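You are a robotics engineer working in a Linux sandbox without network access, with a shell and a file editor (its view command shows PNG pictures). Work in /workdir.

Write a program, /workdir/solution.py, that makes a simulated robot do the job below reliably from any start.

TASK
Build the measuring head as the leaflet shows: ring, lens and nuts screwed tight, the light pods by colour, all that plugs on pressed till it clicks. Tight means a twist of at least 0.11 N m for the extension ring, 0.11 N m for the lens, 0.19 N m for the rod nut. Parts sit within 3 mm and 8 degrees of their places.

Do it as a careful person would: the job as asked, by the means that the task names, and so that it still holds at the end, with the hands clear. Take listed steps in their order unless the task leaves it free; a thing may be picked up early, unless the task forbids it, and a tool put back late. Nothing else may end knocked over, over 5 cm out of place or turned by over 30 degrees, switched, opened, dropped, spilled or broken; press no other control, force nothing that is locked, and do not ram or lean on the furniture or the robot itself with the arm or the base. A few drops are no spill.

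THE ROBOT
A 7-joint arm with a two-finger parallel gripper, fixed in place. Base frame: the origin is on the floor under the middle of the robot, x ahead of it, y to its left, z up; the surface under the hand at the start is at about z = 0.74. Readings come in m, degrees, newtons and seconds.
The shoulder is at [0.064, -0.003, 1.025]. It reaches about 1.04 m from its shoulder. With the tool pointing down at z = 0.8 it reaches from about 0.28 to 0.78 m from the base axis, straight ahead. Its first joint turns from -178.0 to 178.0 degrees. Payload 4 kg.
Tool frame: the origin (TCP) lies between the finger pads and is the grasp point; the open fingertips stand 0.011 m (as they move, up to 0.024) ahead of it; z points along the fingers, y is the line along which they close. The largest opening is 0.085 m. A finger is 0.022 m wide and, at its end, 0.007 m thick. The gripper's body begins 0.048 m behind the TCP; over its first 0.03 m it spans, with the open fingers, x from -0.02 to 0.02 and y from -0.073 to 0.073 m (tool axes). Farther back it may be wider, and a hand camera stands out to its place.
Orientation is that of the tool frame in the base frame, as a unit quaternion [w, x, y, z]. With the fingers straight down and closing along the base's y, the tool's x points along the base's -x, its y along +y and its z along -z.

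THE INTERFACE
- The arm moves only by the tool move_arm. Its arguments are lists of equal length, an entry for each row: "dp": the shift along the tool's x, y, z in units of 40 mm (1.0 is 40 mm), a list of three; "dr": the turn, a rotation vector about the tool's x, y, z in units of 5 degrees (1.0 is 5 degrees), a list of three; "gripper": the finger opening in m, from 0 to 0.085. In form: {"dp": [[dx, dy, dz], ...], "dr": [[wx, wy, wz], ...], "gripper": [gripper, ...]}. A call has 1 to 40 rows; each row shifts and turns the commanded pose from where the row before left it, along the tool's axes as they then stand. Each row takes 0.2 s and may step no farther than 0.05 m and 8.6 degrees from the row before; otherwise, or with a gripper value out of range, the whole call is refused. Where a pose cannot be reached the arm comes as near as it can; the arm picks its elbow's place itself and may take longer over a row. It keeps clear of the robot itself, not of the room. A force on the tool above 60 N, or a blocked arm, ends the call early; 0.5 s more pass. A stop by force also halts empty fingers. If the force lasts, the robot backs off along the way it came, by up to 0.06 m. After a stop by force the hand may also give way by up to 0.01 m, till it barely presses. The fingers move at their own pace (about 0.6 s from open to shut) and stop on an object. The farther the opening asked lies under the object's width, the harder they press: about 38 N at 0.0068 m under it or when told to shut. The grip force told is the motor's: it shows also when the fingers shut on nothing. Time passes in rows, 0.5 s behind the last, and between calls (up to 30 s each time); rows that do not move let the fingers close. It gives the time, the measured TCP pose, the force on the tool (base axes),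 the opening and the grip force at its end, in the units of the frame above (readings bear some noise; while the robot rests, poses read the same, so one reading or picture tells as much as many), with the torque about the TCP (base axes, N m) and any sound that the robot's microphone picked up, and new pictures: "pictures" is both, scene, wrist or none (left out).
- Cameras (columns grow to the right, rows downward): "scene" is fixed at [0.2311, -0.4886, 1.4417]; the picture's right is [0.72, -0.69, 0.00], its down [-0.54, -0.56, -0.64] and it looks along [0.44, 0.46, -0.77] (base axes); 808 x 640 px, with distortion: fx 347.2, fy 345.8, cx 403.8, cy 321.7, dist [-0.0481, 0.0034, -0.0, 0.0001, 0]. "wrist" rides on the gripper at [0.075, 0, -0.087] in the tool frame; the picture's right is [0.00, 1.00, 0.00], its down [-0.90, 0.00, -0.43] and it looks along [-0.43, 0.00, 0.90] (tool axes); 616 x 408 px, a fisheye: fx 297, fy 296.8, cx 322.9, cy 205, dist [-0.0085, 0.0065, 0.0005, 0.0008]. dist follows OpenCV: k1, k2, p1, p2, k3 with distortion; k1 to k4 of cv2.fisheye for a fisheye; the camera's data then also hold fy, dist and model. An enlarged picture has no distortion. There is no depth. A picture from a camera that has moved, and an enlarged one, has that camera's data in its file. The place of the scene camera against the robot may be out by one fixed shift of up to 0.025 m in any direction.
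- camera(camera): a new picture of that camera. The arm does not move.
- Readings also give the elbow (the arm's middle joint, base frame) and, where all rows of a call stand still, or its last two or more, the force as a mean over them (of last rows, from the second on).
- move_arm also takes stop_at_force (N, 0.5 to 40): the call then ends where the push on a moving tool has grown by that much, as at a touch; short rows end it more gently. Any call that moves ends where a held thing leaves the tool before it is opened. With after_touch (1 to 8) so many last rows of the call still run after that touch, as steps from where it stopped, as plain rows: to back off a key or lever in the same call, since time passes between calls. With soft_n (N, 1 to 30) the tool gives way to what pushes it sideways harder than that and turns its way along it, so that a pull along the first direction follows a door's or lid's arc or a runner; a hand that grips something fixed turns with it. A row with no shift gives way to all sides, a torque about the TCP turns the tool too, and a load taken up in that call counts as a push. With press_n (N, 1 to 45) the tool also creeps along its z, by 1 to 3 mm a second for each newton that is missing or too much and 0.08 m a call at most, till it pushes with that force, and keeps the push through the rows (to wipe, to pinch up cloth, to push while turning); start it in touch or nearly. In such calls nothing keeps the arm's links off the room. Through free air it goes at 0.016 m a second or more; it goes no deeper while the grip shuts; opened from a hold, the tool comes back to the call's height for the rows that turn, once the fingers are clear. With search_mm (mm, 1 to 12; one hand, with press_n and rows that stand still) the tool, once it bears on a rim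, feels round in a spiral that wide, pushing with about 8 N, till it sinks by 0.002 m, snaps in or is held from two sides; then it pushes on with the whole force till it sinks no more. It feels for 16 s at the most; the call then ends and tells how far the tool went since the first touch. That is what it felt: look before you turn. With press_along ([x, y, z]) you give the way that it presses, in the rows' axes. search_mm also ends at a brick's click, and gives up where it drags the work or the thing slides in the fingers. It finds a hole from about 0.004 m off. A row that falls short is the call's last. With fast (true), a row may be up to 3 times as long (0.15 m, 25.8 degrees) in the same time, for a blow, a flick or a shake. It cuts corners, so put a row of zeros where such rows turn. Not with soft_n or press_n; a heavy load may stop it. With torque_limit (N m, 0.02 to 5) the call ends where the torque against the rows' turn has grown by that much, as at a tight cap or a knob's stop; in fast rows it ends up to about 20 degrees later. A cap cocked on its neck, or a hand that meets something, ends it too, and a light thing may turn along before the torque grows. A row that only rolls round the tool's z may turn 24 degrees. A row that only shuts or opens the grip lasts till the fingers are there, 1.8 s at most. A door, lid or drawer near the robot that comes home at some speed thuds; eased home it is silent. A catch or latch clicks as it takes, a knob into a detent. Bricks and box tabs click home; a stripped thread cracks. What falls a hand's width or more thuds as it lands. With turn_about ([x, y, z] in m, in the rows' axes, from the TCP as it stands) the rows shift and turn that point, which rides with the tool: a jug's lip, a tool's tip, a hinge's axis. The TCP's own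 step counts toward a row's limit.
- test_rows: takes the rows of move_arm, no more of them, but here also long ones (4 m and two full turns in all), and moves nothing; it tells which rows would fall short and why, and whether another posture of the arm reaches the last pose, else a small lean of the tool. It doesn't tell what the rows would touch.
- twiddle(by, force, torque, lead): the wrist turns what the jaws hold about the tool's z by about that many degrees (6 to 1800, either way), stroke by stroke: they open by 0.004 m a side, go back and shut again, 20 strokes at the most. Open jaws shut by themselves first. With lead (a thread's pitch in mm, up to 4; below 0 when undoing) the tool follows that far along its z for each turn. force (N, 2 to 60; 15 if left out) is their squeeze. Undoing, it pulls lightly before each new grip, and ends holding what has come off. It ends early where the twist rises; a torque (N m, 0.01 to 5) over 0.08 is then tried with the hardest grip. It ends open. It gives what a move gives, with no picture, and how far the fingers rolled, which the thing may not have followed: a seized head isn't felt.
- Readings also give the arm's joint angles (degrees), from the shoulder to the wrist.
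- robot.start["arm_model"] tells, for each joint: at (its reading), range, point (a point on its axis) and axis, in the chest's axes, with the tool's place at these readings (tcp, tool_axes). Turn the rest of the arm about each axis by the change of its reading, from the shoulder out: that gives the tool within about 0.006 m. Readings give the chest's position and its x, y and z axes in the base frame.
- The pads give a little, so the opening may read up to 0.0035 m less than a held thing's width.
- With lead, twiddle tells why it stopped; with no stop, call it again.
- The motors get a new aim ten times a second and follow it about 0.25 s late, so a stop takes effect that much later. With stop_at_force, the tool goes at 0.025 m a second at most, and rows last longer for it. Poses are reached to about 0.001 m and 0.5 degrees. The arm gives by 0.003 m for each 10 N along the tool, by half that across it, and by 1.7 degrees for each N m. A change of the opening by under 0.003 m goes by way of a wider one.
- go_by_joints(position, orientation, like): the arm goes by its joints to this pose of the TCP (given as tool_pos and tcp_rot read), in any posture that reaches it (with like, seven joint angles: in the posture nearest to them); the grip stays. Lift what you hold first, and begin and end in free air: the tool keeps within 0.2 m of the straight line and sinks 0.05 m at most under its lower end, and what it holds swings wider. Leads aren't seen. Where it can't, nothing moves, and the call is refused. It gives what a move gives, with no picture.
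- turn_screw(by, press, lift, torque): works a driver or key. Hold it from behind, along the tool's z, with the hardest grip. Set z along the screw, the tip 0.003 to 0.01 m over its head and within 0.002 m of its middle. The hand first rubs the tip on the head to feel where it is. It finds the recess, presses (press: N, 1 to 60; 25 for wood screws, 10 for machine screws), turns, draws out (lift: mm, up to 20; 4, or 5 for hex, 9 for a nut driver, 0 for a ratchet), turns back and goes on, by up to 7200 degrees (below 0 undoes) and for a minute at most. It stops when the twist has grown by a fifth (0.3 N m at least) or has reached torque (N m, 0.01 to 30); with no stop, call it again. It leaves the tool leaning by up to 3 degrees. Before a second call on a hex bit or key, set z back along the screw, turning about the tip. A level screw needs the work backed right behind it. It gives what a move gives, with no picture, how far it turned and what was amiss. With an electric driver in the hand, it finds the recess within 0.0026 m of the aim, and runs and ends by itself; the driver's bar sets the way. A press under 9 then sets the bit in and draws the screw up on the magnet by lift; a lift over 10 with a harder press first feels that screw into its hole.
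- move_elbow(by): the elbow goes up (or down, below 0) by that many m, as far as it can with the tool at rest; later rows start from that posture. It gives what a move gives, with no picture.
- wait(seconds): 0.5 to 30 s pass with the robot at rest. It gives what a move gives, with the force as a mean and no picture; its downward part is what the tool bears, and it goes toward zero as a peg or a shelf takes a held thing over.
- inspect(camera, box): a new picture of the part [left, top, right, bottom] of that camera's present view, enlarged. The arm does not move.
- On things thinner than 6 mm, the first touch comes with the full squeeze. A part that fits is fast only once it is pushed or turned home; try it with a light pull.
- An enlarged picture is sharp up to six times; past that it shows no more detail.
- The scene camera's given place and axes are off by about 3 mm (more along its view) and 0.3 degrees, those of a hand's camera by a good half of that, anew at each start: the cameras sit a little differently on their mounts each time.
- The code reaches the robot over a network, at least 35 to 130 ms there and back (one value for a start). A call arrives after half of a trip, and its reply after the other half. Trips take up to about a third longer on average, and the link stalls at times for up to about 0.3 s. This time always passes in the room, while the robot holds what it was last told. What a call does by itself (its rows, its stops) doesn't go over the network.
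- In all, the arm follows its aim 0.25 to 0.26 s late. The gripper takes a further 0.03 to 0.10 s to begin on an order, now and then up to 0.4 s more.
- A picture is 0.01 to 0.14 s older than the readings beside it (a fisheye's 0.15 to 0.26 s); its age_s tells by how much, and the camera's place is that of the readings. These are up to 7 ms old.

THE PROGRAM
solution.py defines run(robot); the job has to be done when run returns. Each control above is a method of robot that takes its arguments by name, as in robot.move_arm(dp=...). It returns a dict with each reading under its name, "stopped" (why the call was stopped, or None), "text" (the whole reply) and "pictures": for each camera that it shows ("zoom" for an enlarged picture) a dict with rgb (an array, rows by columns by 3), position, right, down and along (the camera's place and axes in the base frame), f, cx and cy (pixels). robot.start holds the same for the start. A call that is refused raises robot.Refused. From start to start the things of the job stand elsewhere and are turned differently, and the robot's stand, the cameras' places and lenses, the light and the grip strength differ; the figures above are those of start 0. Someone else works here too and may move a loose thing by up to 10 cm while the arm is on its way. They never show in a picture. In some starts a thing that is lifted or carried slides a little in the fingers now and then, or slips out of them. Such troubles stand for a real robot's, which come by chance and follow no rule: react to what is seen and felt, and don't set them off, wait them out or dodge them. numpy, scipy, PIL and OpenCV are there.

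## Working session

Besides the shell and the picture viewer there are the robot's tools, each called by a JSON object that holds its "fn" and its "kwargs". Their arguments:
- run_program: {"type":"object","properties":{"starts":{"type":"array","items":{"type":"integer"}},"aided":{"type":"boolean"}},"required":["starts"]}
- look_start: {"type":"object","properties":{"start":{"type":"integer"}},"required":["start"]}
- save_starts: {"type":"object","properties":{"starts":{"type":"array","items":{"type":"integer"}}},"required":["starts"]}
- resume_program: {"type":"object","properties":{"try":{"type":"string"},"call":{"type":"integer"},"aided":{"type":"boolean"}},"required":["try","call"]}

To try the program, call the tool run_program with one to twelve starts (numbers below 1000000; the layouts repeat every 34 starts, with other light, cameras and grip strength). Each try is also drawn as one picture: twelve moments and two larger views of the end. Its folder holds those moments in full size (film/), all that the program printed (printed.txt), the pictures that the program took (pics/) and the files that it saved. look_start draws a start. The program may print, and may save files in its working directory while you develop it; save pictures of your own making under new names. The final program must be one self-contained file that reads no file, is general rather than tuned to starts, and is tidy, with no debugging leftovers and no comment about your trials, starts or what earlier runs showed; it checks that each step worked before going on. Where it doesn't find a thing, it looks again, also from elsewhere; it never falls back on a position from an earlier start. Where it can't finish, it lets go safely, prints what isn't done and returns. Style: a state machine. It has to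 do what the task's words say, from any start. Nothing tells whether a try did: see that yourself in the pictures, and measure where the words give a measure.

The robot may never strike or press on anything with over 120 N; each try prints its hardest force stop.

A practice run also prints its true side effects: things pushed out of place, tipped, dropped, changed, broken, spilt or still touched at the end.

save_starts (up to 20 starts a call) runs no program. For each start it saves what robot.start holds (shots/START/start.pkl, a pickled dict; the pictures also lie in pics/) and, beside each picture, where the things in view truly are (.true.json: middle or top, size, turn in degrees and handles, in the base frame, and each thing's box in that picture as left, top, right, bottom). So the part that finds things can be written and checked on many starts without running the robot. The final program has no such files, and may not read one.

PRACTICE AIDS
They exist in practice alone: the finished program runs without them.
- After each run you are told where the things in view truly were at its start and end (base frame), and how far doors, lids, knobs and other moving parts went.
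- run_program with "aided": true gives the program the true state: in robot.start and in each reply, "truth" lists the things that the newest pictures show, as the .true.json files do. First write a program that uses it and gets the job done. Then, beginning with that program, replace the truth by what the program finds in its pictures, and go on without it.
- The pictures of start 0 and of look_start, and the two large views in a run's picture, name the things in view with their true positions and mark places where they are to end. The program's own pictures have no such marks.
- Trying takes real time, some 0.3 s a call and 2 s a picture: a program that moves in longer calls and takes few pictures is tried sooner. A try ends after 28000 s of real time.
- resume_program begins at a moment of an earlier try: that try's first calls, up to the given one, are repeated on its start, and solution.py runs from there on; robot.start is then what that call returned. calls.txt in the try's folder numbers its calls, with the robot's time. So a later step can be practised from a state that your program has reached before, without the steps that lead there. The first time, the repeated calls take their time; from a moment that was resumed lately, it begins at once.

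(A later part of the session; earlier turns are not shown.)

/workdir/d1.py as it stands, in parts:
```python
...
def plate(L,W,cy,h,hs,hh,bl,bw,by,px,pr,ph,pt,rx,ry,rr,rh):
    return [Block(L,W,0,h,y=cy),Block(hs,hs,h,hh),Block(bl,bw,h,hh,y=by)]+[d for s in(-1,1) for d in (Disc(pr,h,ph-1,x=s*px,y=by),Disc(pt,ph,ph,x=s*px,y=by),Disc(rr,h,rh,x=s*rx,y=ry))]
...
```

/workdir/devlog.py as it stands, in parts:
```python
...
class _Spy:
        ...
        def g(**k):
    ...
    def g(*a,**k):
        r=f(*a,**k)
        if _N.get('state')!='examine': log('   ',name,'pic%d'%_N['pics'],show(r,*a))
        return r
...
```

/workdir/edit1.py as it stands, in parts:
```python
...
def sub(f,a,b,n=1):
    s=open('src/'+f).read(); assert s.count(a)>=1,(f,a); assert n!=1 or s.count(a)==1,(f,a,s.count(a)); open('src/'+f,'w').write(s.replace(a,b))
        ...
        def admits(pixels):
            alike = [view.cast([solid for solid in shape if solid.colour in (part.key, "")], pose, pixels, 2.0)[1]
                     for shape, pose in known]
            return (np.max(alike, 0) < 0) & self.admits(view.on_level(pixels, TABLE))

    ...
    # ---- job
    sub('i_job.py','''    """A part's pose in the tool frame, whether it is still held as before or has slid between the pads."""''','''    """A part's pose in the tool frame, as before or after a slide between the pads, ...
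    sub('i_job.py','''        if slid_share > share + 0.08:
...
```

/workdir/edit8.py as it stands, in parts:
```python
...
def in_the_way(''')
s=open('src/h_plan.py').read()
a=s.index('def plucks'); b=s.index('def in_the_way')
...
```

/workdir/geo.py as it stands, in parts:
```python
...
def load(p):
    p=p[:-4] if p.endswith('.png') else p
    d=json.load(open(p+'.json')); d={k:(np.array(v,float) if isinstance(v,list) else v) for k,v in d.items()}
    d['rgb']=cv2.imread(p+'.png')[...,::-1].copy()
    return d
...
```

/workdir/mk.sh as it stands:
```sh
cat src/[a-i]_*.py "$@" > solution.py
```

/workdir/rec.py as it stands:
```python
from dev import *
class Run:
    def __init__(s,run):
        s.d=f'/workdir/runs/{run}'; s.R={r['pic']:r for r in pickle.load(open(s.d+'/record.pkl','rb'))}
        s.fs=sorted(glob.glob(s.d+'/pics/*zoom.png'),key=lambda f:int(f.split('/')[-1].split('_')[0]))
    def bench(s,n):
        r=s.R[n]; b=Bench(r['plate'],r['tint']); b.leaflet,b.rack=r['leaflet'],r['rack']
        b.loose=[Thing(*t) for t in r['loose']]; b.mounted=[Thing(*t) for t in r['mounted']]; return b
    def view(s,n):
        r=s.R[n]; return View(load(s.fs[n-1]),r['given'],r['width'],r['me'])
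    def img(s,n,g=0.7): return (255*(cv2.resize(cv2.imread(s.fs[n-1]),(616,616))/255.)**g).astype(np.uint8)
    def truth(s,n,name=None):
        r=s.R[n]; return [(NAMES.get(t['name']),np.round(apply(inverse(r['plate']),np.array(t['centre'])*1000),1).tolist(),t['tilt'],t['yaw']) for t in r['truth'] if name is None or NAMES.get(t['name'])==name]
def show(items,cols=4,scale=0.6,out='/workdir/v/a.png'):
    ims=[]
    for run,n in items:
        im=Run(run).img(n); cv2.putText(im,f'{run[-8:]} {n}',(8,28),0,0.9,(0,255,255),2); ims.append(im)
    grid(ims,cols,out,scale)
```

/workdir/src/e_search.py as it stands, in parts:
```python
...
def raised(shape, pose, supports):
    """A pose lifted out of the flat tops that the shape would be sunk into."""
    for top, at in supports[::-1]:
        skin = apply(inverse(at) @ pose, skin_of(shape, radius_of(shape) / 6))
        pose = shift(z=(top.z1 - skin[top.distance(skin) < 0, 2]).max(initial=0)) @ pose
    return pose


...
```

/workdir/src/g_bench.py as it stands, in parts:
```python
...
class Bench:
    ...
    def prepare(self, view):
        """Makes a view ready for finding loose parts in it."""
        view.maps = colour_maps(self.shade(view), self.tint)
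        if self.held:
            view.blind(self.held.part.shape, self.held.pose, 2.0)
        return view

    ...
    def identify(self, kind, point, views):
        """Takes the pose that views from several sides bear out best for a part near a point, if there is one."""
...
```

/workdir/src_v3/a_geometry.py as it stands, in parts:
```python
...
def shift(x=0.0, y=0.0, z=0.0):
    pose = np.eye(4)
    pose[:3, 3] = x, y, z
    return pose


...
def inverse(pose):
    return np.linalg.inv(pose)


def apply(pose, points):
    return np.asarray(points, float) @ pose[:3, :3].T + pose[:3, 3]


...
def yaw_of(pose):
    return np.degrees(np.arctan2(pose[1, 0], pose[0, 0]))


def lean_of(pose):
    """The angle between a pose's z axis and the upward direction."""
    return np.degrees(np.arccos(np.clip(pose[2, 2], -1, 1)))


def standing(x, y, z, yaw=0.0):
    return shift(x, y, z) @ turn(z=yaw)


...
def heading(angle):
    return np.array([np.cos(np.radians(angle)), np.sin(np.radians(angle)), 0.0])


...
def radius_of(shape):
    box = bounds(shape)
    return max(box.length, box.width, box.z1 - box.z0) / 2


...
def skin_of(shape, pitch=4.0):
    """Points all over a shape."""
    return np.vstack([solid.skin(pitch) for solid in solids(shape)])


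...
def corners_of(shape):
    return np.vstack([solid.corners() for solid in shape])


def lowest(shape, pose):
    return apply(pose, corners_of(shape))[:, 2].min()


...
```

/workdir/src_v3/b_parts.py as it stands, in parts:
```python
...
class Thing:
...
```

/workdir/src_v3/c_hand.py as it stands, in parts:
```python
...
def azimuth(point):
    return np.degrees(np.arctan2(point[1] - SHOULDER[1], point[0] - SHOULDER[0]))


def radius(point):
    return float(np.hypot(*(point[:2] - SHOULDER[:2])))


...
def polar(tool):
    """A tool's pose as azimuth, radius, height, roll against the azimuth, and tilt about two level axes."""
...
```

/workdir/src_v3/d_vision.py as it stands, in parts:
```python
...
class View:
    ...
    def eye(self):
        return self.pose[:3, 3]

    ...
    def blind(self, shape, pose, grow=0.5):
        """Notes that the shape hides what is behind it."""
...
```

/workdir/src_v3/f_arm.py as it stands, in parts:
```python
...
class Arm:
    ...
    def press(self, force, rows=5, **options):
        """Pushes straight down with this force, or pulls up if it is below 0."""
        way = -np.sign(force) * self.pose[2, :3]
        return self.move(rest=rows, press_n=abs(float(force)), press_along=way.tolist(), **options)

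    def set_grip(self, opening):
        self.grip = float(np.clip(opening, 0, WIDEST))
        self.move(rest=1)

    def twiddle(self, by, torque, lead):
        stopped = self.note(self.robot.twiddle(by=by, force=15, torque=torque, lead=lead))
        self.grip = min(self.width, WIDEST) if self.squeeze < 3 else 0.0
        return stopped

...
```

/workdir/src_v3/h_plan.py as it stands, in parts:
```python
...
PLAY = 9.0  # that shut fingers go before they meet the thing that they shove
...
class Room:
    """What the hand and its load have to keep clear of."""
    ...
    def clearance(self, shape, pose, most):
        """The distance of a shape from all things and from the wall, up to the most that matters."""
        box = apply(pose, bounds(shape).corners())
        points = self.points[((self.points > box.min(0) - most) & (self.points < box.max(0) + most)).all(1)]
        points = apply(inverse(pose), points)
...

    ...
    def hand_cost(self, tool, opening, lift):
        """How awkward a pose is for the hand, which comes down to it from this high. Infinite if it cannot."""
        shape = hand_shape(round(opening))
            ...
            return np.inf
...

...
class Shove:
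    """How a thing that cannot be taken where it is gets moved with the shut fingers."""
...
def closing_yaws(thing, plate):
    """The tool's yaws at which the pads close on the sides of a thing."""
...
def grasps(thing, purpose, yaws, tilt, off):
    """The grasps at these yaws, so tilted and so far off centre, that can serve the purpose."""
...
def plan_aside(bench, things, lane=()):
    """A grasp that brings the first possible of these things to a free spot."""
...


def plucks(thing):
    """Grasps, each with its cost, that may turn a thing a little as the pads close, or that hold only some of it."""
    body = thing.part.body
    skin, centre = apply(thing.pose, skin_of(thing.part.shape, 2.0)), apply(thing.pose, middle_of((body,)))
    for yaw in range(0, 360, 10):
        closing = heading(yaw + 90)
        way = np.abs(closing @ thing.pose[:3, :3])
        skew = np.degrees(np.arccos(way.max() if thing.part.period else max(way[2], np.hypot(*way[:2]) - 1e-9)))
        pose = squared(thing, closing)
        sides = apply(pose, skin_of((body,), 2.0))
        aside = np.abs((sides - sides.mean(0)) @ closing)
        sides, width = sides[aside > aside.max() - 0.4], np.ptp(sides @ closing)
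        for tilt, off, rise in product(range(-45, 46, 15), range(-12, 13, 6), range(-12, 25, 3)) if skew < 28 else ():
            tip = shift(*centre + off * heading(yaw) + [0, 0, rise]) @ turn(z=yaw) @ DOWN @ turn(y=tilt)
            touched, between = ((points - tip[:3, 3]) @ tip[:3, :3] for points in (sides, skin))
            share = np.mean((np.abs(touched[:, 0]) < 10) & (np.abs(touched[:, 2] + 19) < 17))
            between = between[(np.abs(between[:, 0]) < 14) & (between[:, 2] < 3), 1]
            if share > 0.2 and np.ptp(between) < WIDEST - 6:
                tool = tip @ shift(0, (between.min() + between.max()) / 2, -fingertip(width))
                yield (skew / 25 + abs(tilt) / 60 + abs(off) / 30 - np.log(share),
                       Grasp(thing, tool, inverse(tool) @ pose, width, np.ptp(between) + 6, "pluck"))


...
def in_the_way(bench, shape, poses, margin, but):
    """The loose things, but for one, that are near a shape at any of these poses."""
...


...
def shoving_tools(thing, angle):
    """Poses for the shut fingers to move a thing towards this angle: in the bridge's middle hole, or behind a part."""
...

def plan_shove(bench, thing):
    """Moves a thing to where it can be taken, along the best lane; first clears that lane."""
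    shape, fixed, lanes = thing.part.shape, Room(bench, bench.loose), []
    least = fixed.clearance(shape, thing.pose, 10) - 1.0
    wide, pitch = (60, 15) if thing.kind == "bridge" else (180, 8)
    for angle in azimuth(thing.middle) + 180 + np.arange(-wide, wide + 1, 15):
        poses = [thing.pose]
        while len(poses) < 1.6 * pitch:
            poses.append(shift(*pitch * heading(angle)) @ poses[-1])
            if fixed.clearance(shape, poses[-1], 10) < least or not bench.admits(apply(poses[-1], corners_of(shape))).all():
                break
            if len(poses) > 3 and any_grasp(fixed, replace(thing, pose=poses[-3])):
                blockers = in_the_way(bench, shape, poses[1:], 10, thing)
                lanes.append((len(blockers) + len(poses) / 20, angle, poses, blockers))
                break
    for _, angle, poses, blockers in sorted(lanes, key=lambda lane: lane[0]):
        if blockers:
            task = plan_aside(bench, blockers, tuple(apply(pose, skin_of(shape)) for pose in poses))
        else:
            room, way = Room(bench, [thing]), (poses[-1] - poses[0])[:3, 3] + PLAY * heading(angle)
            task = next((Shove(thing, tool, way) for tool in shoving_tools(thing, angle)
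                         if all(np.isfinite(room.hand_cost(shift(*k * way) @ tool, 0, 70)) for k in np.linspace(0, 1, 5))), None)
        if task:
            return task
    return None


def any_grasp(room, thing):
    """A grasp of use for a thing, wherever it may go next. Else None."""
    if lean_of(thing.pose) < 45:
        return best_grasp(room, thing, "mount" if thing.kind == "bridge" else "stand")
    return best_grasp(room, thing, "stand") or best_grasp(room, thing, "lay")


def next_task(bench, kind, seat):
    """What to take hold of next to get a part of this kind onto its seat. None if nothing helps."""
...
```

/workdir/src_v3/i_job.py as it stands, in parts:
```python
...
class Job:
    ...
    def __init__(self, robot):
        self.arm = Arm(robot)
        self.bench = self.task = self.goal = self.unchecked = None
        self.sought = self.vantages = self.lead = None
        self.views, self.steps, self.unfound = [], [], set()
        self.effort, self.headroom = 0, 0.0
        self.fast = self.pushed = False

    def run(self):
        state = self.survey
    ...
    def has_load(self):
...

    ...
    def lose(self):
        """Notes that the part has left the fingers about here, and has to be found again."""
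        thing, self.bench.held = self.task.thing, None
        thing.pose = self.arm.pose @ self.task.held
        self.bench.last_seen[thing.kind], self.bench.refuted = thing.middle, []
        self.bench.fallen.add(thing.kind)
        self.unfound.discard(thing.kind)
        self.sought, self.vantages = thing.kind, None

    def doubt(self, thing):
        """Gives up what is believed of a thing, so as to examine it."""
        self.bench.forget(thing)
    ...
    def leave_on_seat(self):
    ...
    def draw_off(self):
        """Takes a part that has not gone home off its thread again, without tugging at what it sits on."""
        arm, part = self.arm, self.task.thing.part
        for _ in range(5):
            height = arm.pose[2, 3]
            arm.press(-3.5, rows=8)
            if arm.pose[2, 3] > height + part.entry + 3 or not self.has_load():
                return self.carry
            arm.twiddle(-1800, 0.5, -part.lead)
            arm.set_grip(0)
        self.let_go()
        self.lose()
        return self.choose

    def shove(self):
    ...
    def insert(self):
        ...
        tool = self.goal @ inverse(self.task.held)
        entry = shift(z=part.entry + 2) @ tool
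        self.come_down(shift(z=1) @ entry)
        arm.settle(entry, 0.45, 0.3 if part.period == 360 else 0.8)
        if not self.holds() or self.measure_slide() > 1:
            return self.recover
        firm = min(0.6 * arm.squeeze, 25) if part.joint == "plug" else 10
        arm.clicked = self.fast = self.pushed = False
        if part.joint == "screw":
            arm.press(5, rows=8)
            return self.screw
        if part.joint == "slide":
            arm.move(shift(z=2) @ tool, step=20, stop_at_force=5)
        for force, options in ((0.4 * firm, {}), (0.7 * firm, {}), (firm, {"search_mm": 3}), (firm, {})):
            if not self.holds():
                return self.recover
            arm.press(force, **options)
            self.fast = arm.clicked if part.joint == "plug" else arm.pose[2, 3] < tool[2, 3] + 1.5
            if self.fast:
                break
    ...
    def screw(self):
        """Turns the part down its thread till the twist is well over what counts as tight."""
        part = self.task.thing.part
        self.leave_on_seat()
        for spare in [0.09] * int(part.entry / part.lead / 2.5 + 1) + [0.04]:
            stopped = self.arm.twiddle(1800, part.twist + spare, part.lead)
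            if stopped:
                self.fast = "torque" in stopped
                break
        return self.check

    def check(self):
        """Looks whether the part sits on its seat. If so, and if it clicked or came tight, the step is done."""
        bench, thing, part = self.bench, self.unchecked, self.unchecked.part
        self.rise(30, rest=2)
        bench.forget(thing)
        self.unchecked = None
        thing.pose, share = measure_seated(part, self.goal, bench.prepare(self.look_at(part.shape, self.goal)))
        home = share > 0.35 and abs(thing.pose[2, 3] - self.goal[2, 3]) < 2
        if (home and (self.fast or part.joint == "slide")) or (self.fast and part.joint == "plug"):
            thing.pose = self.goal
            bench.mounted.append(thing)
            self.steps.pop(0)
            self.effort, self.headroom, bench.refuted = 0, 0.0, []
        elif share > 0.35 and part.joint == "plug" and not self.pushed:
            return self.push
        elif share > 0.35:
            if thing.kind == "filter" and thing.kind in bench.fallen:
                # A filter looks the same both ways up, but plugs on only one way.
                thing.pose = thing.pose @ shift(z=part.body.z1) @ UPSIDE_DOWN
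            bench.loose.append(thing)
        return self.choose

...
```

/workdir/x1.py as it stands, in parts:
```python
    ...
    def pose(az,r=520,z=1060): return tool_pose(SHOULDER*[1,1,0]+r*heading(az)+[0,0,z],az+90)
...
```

```bash
cd /workdir; export OMP_NUM_THREADS=1; cat > edit11.py <<'EOF'
from edit1 import sub
sub('i_job.py','''        self.fast = self.pushed = False

    def run(self):''','''        self.fast = self.pushed = self.turned = False

    def run(self):''')
sub('i_job.py','''        """Notes that the part has left the fingers about here, and has to be found again."""
        thing, self.bench.held = self.task.thing, None
''','''        """Opens the fingers, and notes that the part has left them about here and has to be found again."""
        thing, self.bench.held = self.task.thing, None
        self.arm.set_grip(max(self.arm.grip, self.task.opening))
''')
sub('i_job.py','''        self.sought, self.vantages = thing.kind, None

    def doubt''','''        self.sought, self.vantages = thing.kind, None
        self.fast = self.pushed = self.turned = False

    def doubt''')
sub('i_job.py','''            self.lose()
            self.fast = self.pushed = False
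''','''            self.lose()
''')
sub('i_job.py','''        """Takes a part that has not gone home off its thread again, without tugging at what it sits on."""
        arm, part = self.arm, self.task.thing.part
        for _ in range(5):
            height = arm.pose[2, 3]
            arm.press(-3.5, rows=8)
            if arm.pose[2, 3] > height + part.entry + 3 or not self.has_load():
                return self.carry
            arm.twiddle(-1800, 0.5, -part.lead)
            arm.set_grip(0)
''','''        """Lifts a part off its seat without tugging. If the thread has taken, the part is screwed home where it is;
        if that has failed before, it is unscrewed."""
        arm, part = self.arm, self.task.thing.part
        for _ in range(5):
            height = arm.pose[2, 3]
            arm.press(-3.5, rows=8)
            if arm.pose[2, 3] > height + part.entry + 3 or not self.has_load():
                self.turned = False
                return self.carry
            if not self.turned and self.task.purpose == "mount":
                self.goal = self.steps[0][1]
                return self.screw
            arm.twiddle(-1800, part.twist + 0.25, -part.lead)
            arm.set_grip(0)
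''')
sub('i_job.py','''        if part.joint == "screw":
            arm.press(5, rows=8)
            return self.screw
''','''        if part.joint == "screw":
            return self.screw
''')
sub('i_job.py','''        part = self.task.thing.part
        self.leave_on_seat()
        for spare''','''        part = self.task.thing.part
        self.arm.press(5, rows=8)
        self.leave_on_seat()
        self.fast, self.turned = False, True
        for spare''')
sub('i_job.py','''            self.effort, self.headroom, bench.refuted = 0, 0.0, []
''','''            self.effort, self.headroom, self.turned, bench.refuted = 0, 0.0, False, []
''')
EOF
python edit11.py; cat > t13.py <<'EOF'
from rec import *
r=Run('024_start107'); ns=[236,237,238]
b=r.bench(ns[-1]); kind='bridge'; views=[]
for n in ns:
    views.append(b.prepare(r.view(n)))
    for t in b.loose: views[-1].blind(t.part.shape,t.pose)
b.identify(kind,r.R[238]['point'],views); t0=time.time()
t=next_task(b,'bridge',b.plate@shift(z=82)); print(t.thing.kind,getattr(t,'purpose','shove'),polar(t.tool),time.time()-t0)
EOF
(timeout 500 python t13.py > o1.txt 2>&1; timeout 2000 python t8.py 024_start131 024_start127 >> o1.txt 2>&1) & (timeout 2400 python t8.py 021_start70 021_start76 023_start110 024_start103 > o2.txt 2>&1) & sleep 420; cat o1.txt o2.txt | cut -c1-170
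```

```text
Traceback (most recent call last):
  File "/workdir/t13.py", line 8, in <module>
    t=next_task(b,'bridge',b.plate@shift(z=82)); print(t.thing.kind,getattr(t,'purpose','shove'),polar(t.tool),time.time()-t0)
                                                       ^^^^^^^
AttributeError: 'NoneType' object has no attribute 'thing'
024_start131 24 camera lead [-65. 104.  15.] -> [([-65.7, 103.6, 14.6], 179)] TRUE ([-65.4, 103.6, 15.0], 180)  17s
024_start131 46 ring lead [-46. -26.  20.] -> [([-50.1, -26.1, 19.3], 2)] TRUE ([-49.8, -25.1, 20.0], 0)  5s
024_start131 70 filter lead [16. 95.  6.] -> [([15.4, 95.8, 5.5], 0)] TRUE ([15.9, 95.9, 5.0], 180)  5s
024_start131 100 driver lead [ -12. -117.    9.] -> [([-12.8, -116.4, 9.0], 0)] TRUE ([-12.3, -116.3, 9.0], 0)  28s
024_start131 112 laser lead [-42.  -1.  19.] -> [([-44.2, -1.6, 18.9], 90)] TRUE ([-44.2, -1.0, 19.0], 90)  9s
024_start131 124 laser lead [-202.  -36.   21.] -> [([-199.5, -35.7, 19.5], 180)] TRUE ([-199.7, -35.0, 21.0], 180)  7s
024_start131 146 tube lead [-213.   62.   18.] -> [([-150.8, 59.8, 35.0], 0)] TRUE ([-150.3, 59.7, 35.0], 0)  7s
024_start131 169 nut lead [138.  11.  13.] -> [([138.2, 11.2, 12.8], 90)] TRUE ([138.3, 11.7, 13.0], 90)  6s
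024_start131 181 nut lead [ 279. -154.    7.] -> [([282.1, -158.3, 12.8], 90)] TRUE ([282.6, -157.9, 13.0], 90)  8s
024_start131 193 nut lead [188. 163.  13.] -> [([188.0, 163.1, 12.8], 90)] TRUE ([187.7, 163.1, 13.0], 90)  6s
024_start131 216 white pod lead [ 236. -106.    8.] -> [([236.5, -107.5, 7.8], 0)] TRUE ([236.6, -107.7, 7.0], 0)  6s
024_start131 234 green pod lead [125. -92.   8.] -> [([123.9, -92.4, 7.8], 0)] TRUE ([123.4, -92.2, 7.0], 0)  6s
024_start131 247 red pod lead [ -7. -23. 100.] -> [([-7.4, -23.3, 99.8], 0)] TRUE ([-7.4, -23.7, 99.0], 0)  7s
024_start127 36 lens lead [-238. -131.   18.] -> [([-237.4, -131.1, 18.5], 0)] TRUE ([-237.4, -131.4, 18.0], 0)  13s
024_start127 48 filter lead [-405.   16.    6.] -> [([-404.3, 14.9, 5.5], 0)] TRUE ([-404.4, 15.6, 5.0], 0)  7s
024_start127 59 filter lead [-25. -98.   6.] -> [([-25.0, -97.3, 6.0], 3)] TRUE ([-25.3, -97.4, 5.0], 0)  8s
024_start127 71 driver lead [-149. -167.   10.] -> [([-154.6, -163.7, 10.9], 91)] TRUE ([-154.7, -163.2, 10.0], 90)  45s
024_start127 101 laser lead [-20. -95.   7.] -> [([-20.6, -94.9, 7.9], 92)] TRUE ([-20.4, -95.3, 7.0], 90)  10s
021_start70 38 ring lead [-8.  4. 54.] -> [([0.1, -0.1, 49.7], 2)] TRUE ([-0.2, 0.1, 50.0], 0)  6s
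021_start70 44 ring lead [-8.  5. 54.] -> [([0.0, -0.0, 49.6], 2)] TRUE ([-0.2, 0.1, 50.0], 0)  5s
021_start70 122 ring lead [ 0.  0. 50.] -> [] TRUE ([-0.2, 0.1, 50.0], 0)  4s
021_start76 42 ring lead [-0.  0. 46.] -> [([-2.2, 1.2, 49.1], 18)] TRUE ([-2.2, 1.5, 49.0], 17)  5s
021_start76 81 driver lead [-321.  -61.    9.] -> [([-321.3, -60.8, 9.0], 0)] TRUE ([-321.4, -61.5, 9.0], 0)  29s
021_start76 154 tube lead [-288.   29.   35.] -> [] TRUE ([-288.4, 33.1, 45.0], 0)  11s
021_start76 158 tube lead [-221.   19.   13.] -> [] TRUE ([-288.4, 33.1, 45.0], 0)  9s
023_start110 45 lens lead [-13. -37.  31.] -> [([-9.8, -38.3, 34.0], 23)] TRUE ([-9.9, -38.6, 33.0], 21)  7s
024_start103 24 laser lead [39. 18. 19.] -> [([37.5, 18.7, 18.9], 90)] TRUE ([37.6, 17.9, 19.0], 90)  7s
024_start103 34 camera lead [-273.   -5.   15.] -> [] TRUE ([-213.4, 12.7, 15.0], 0)  19s
024_start103 48 ring lead [ 0.  6. 55.] -> [([7.3, 2.4, 50.0], 8)] TRUE ([7.2, 3.0, 50.0], 8)  6s
024_start103 64 lens lead [-18.  32.  30.] -> [] TRUE ([-0.6, 20.7, 78.0], 13)  10s
024_start103 68 lens lead [18. 28. 28.] -> [] TRUE ([-0.6, 20.7, 78.0], 13)  11s
024_start103 73 lens lead [24. 68. 18.] -> [] TRUE ([-0.6, 20.7, 78.0], 13)  10s
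024_start103 77 lens lead [-255.   83.   23.] -> [] TRUE ([-0.6, 20.7, 78.0], 13)  8s
024_start103 82 lens lead [112.   9.  29.] -> [] TRUE ([-0.6, 20.7, 78.0], 13)  9s
024_start103 86 lens lead [-283.   46.   20.] -> [] TRUE ([-0.6, 20.7, 78.0], 13)  12s
024_start103 90 lens lead [-25.  14.  24.] -> [] TRUE ([-0.6, 20.7, 78.0], 13)  12s
024_start103 94 lens lead [ 2. 21. 53.] -> [([-0.3, 20.7, 78.2], 15)] TRUE ([-0.6, 20.7, 78.0], 13)  12s
024_start103 139 laser lead [ -23. -147.   21.] -> [([-22.2, -147.7, 20.8], 0)] TRUE ([-22.4, -146.9, 21.0], 0)  10s
024_start103 153 laser lead [-243.  -91.    7.] -> [([-243.3, -91.7, 6.9], 90)] TRUE ([-243.7, -91.3, 7.0], 90)  13s
024_start103 173 tube lead [-117.   29.   35.] -> [([-117.2, 28.3, 35.0], 180)] TRUE ([-117.3, 28.4, 35.0], 0)  14s
024_start103 192 tube lead [-270.   63.   18.] -> [] TRUE ([-81.9, 8.6, 47.0], 0)  8s
024_start103 196 tube lead [-375. -145.    8.] -> [([-373.0, -147.9, 8.0], 91)] TRUE ([-373.1, -147.2, 8.0], 90)  10s
024_start103 201 tube lead [-374. -145.   15.] -> [([-373.4, -147.7, 8.6], 91)] TRUE ([-373.1, -147.2, 8.0], 90)  9s
```

```bash
cd /workdir; export OMP_NUM_THREADS=1; cat > edit12.py <<'EOF'
from edit1 import sub
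s=open('src/h_plan.py').read()
a=s.index('def plan_shove('); b=s.index('def any_grasp(')
s=s[:a]+'''def shoving_lanes(bench, thing, angles):
    """The straight ways to where a thing could be taken: each with its cost, angle, poses and loose things in the way."""
    shape, fixed = thing.part.shape, Room(bench, bench.loose)
    least = fixed.clearance(shape, thing.pose, 10) - 1.0
    pitch = 15 if thing.kind == "bridge" else 8
    for angle in angles:
        poses = [thing.pose]
        while len(poses) < 1.6 * pitch:
            poses.append(shift(*pitch * heading(angle)) @ poses[-1])
            if fixed.clearance(shape, poses[-1], 10) < least or not bench.admits(apply(poses[-1], corners_of(shape))).all():
                break
            if len(poses) > 3 and any_grasp(fixed, replace(thing, pose=poses[-3])):
                blockers = in_the_way(bench, shape, poses[1:], 10, thing)
                yield len(blockers) + len(poses) / 20, angle, poses, blockers
                break


def plan_shove(bench, thing):
    """Moves a thing to where it can be taken, if possible towards the robot; first clears the lane."""
    room = Room(bench, [thing])
    for swerves in (np.arange(-60, 61, 15), np.arange(75, 286, 15)):
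        for _, angle, poses, blockers in sorted(shoving_lanes(bench, thing, azimuth(thing.middle) + 180 + swerves)):
            if blockers:
                task = plan_aside(bench, blockers, tuple(apply(pose, skin_of(thing.part.shape)) for pose in poses))
            else:
                way = (poses[-1] - poses[0])[:3, 3] + PLAY * heading(angle)
                task = next((Shove(thing, tool, way) for tool in shoving_tools(thing, angle) if all(
                    np.isfinite(room.hand_cost(shift(*k * way) @ tool, 0, 70)) for k in np.linspace(0, 1, 5))), None)
            if task:
                return task
    return None


'''+s[b:]
open('src/h_plan.py','w').write(s)
EOF
python edit12.py; timeout 500 python t13.py
```

```text
Traceback (most recent call last):
  File "/workdir/t13.py", line 8, in <module>
    t=next_task(b,'bridge',b.plate@shift(z=82)); print(t.thing.kind,getattr(t,'purpose','shove'),polar(t.tool),time.time()-t0)
                                                       ^^^^^^^
AttributeError: 'NoneType' object has no attribute 'thing'
```

```bash
cd /workdir; export OMP_NUM_THREADS=1; cat > t14.py <<'EOF'
from rec import *
import os
r=Run('024_start107'); ns=[236,237,238]
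b=r.bench(ns[-1]); kind='bridge'; views=[]
if not os.path.exists('br.npy'):
    for n in ns:
        views.append(b.prepare(r.view(n)))
        for t in b.loose: views[-1].blind(t.part.shape,t.pose)
    b.identify(kind,r.R[238]['point'],views); np.save('br.npy',b.loose[-1].pose)
else: b.loose.append(Thing('bridge',np.load('br.npy')))
th=b.loose[-1]; t0=time.time()
fixed=Room(b,b.loose)
print('least',fixed.clearance(th.part.shape,th.pose,10), 'any',any_grasp(fixed,th) is not None, 'radius',radius(th.middle), 'plate yaw',yaw_of(b.plate))
for l in shoving_lanes(b,th,azimuth(th.middle)+180+np.arange(-60,286,15)):
    print(l[0],l[1]-yaw_of(b.plate),len(l[2]),[t.kind for t in l[3]],time.time()-t0)
    way=(l[2][-1]-l[2][0])[:3,3]+PLAY*heading(l[1]); room=Room(b,[th])
    print([[np.isfinite(room.hand_cost(shift(*k*way)@tool,0,70))*1 for k in np.linspace(0,1,5)] for tool in shoving_tools(th,l[1])][:4])
EOF
timeout 500 python t14.py
```

```text
least -0.6872074252141829 any False radius 586.6462918524551 plate yaw -44.984634004965926
```

```bash
cd /workdir; export OMP_NUM_THREADS=1; cat >> t14.py <<'EOF'
print(th.pose[2,:3], closing_yaws(th,b.plate))
for d in (15,30,45,60,90):
    p=shift(*d*heading(yaw_of(b.plate)+90))@th.pose
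    t2=replace(th,pose=p)
    print(d,fixed.clearance(th.part.shape,p,10),b.admits(apply(p,corners_of(th.part.shape))).all(),[round(fixed.hand_cost(g.tool,g.opening,90),1) for g in grasps(t2,'mount',closing_yaws(t2,b.plate),0,0)],any_grasp(fixed,t2) is not None)
EOF
timeout 500 python t14.py
```

```text
least -0.6872074252141829 any False radius 586.6462918524551 plate yaw -44.984634004965926
[-0.   -0.23  0.97] [np.float64(-149.12277620612213), np.float64(30.877223793877874)]
15 6.092791618935983 True [] False
30 10 True [] False
45 10 True [] False
60 10 True [] False
90 6.647114781363434 True [] False
```

```bash
cd /workdir; export OMP_NUM_THREADS=1; cat > edit13.py <<'EOF'
from edit1 import sub
sub('h_plan.py','''    pitch = 15 if thing.kind == "bridge" else 8
    for angle in angles:
''','''    pitch = 15 if thing.kind == "bridge" else 8
    level = standing(*thing.pose[:2, 3], lowest(shape, thing.pose), yaw_of(thing.pose))
    settling = inverse(thing.pose) @ level if lean_of(thing.pose) < 45 else np.eye(4)
    for angle in angles:
''')
sub('h_plan.py','replace(thing, pose=poses[-3])','replace(thing, pose=poses[-3] @ settling)')
sub('h_plan.py','if share > 0.2 and np.ptp','if share > min(0.2, 6 / radius_of(thing.part.shape)) and np.ptp')
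EOF
python edit13.py; timeout 500 python t14.py | head -30; timeout 300 python t13.py
```

```text
least -0.6872074252141829 any False radius 586.6462918524551 plate yaw -44.984634004965926
2.35 347.2766320677502 7 ['nut', 'nut'] 3.2470619678497314
[[np.int64(1), np.int64(0), np.int64(0), np.int64(1), np.int64(1)], [np.int64(0), np.int64(0), np.int64(1), np.int64(1), np.int64(1)], [np.int64(0), np.int64(0), np.int64(1), np.int64(1), np.int64(1)], [np.int64(0), np.int64(1), np.int64(1), np.int64(1), np.int64(1)]]
2.35 362.2766320677502 7 ['nut', 'nut'] 3.7771551609039307
[[np.int64(0), np.int64(0), np.int64(1), np.int64(1), np.int64(0)], [np.int64(0), np.int64(1), np.int64(1), np.int64(1), np.int64(0)], [np.int64(0), np.int64(1), np.int64(1), np.int64(1), np.int64(0)], [np.int64(0), np.int64(1), np.int64(1), np.int64(1), np.int64(0)]]
2.35 377.2766320677502 7 ['nut', 'nut'] 4.0569007396698
[[np.int64(0), np.int64(1), np.int64(1), np.int64(1), np.int64(0)], [np.int64(0), np.int64(1), np.int64(1), np.int64(1), np.int64(0)], [np.int64(1), np.int64(1), np.int64(1), np.int64(1), np.int64(0)], [np.int64(1), np.int64(1), np.int64(1), np.int64(1), np.int64(0)]]
2.3 392.2766320677502 6 ['nut', 'nut'] 4.252115488052368
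[[np.int64(0), np.int64(1), np.int64(1), np.int64(1), np.int64(0)], [np.int64(1), np.int64(1), np.int64(0), np.int64(0), np.int64(0)], [np.int64(0), np.int64(0), np.int64(0), np.int64(0), np.int64(0)], [np.int64(0), np.int64(0), np.int64(0), np.int64(0), np.int64(0)]]
2.25 407.2766320677502 5 ['nut', 'nut'] 4.337828636169434
[[np.int64(0), np.int64(0), np.int64(0), np.int64(0), np.int64(0)], [np.int64(0), np.int64(0), np.int64(0), np.int64(0), np.int64(0)], [np.int64(0), np.int64(0), np.int64(0), np.int64(0), np.int64(0)], [np.int64(0), np.int64(0), np.int64(0), np.int64(0), np.int64(0)]]
1.25 422.2766320677502 5 ['nut'] 4.401810646057129
[[np.int64(0), np.int64(0), np.int64(0), np.int64(0), np.int64(0)], [np.int64(0), np.int64(0), np.int64(0), np.int64(0), np.int64(0)], [np.int64(0), np.int64(0), np.int64(0), np.int64(0), np.int64(0)], [np.int64(0), np.int64(0), np.int64(0), np.int64(0), np.int64(0)]]
1.25 437.2766320677502 5 ['nut'] 4.465341806411743
[[np.int64(0), np.int64(0), np.int64(0), np.int64(0), np.int64(0)], [np.int64(0), np.int64(0), np.int64(0), np.int64(0), np.int64(0)], [np.int64(0), np.int64(0), np.int64(0), np.int64(0), np.int64(0)], [np.int64(0), np.int64(0), np.int64(0), np.int64(0), np.int64(0)]]
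1.25 452.2766320677502 5 ['nut'] 4.5300750732421875
[[np.int64(0), np.int64(0), np.int64(0), np.int64(0), np.int64(0)], [np.int64(0), np.int64(0), np.int64(0), np.int64(0), np.int64(0)], [np.int64(0), np.int64(0), np.int64(0), np.int64(0), np.int64(0)], [np.int64(0), np.int64(0), np.int64(0), np.int64(0), np.int64(0)]]
1.25 467.2766320677502 5 ['nut'] 4.594640493392944
[[np.int64(0), np.int64(0), np.int64(0), np.int64(0), np.int64(0)], [np.int64(0), np.int64(0), np.int64(0), np.int64(0), np.int64(0)], [np.int64(0), np.int64(0), np.int64(0), np.int64(0), np.int64(0)], [np.int64(0), np.int64(0), np.int64(0), np.int64(0), np.int64(0)]]
1.25 482.2766320677502 5 ['nut'] 4.660333633422852
[[np.int64(1), np.int64(1), np.int64(1), np.int64(1), np.int64(1)], [np.int64(1), np.int64(1), np.int64(1), np.int64(0), np.int64(0)], [np.int64(0), np.int64(0), np.int64(0), np.int64(0), np.int64(0)], [np.int64(0), np.int64(0), np.int64(0), np.int64(0), np.int64(0)]]
1.25 497.2766320677502 5 ['nut'] 4.797954797744751
[[np.int64(1), np.int64(1), np.int64(1), np.int64(1), np.int64(1)], [np.int64(1), np.int64(1), np.int64(1), np.int64(1), np.int64(1)], [np.int64(1), np.int64(1), np.int64(1), np.int64(1), np.int64(1)], [np.int64(1), np.int64(1), np.int64(1), np.int64(1), np.int64(1)]]
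1.3 512.2766320677501 6 ['nut'] 5.023907423019409
[[np.int64(1), np.int64(1), np.int64(1), np.int64(1), np.int64(1)], [np.int64(1), np.int64(1), np.int64(1), np.int64(1), np.int64(1)], [np.int64(1), np.int64(1), np.int64(1), np.int64(1), np.int64(1)], [np.int64(1), np.int64(1), np.int64(1), np.int64(1), np.int64(1)]]
1.5 527.2766320677501 10 ['nut'] 5.5235230922698975
[[np.int64(0), np.int64(1), np.int64(1), np.int64(1), np.int64(1)], [np.int64(1), np.int64(1), np.int64(1), np.int64(1), np.int64(1)], [np.int64(1), np.int64(1), np.int64(1), np.int64(1), np.int64(1)], [np.int64(1), np.int64(1), np.int64(1), np.int64(1), np.int64(1)]]
[-0.   -0.23  0.97] [np.float64(-149.12277620612213), np.float64(30.877223793877874)]
15 6.092791618935983 True [] False
30 10 True [] False
nut stand [ 24.86 638.98 767.79   5.16   0.     0.  ] 6.376953125
```

```bash
cd /workdir; export OMP_NUM_THREADS=1; sh mk.sh devlog.py; (timeout 500 python mock.py 55 | tail -3) & (timeout 500 python mock.py 42 | tail -3); wait
```

```text
The measuring head is built.
The measuring head is built.
```

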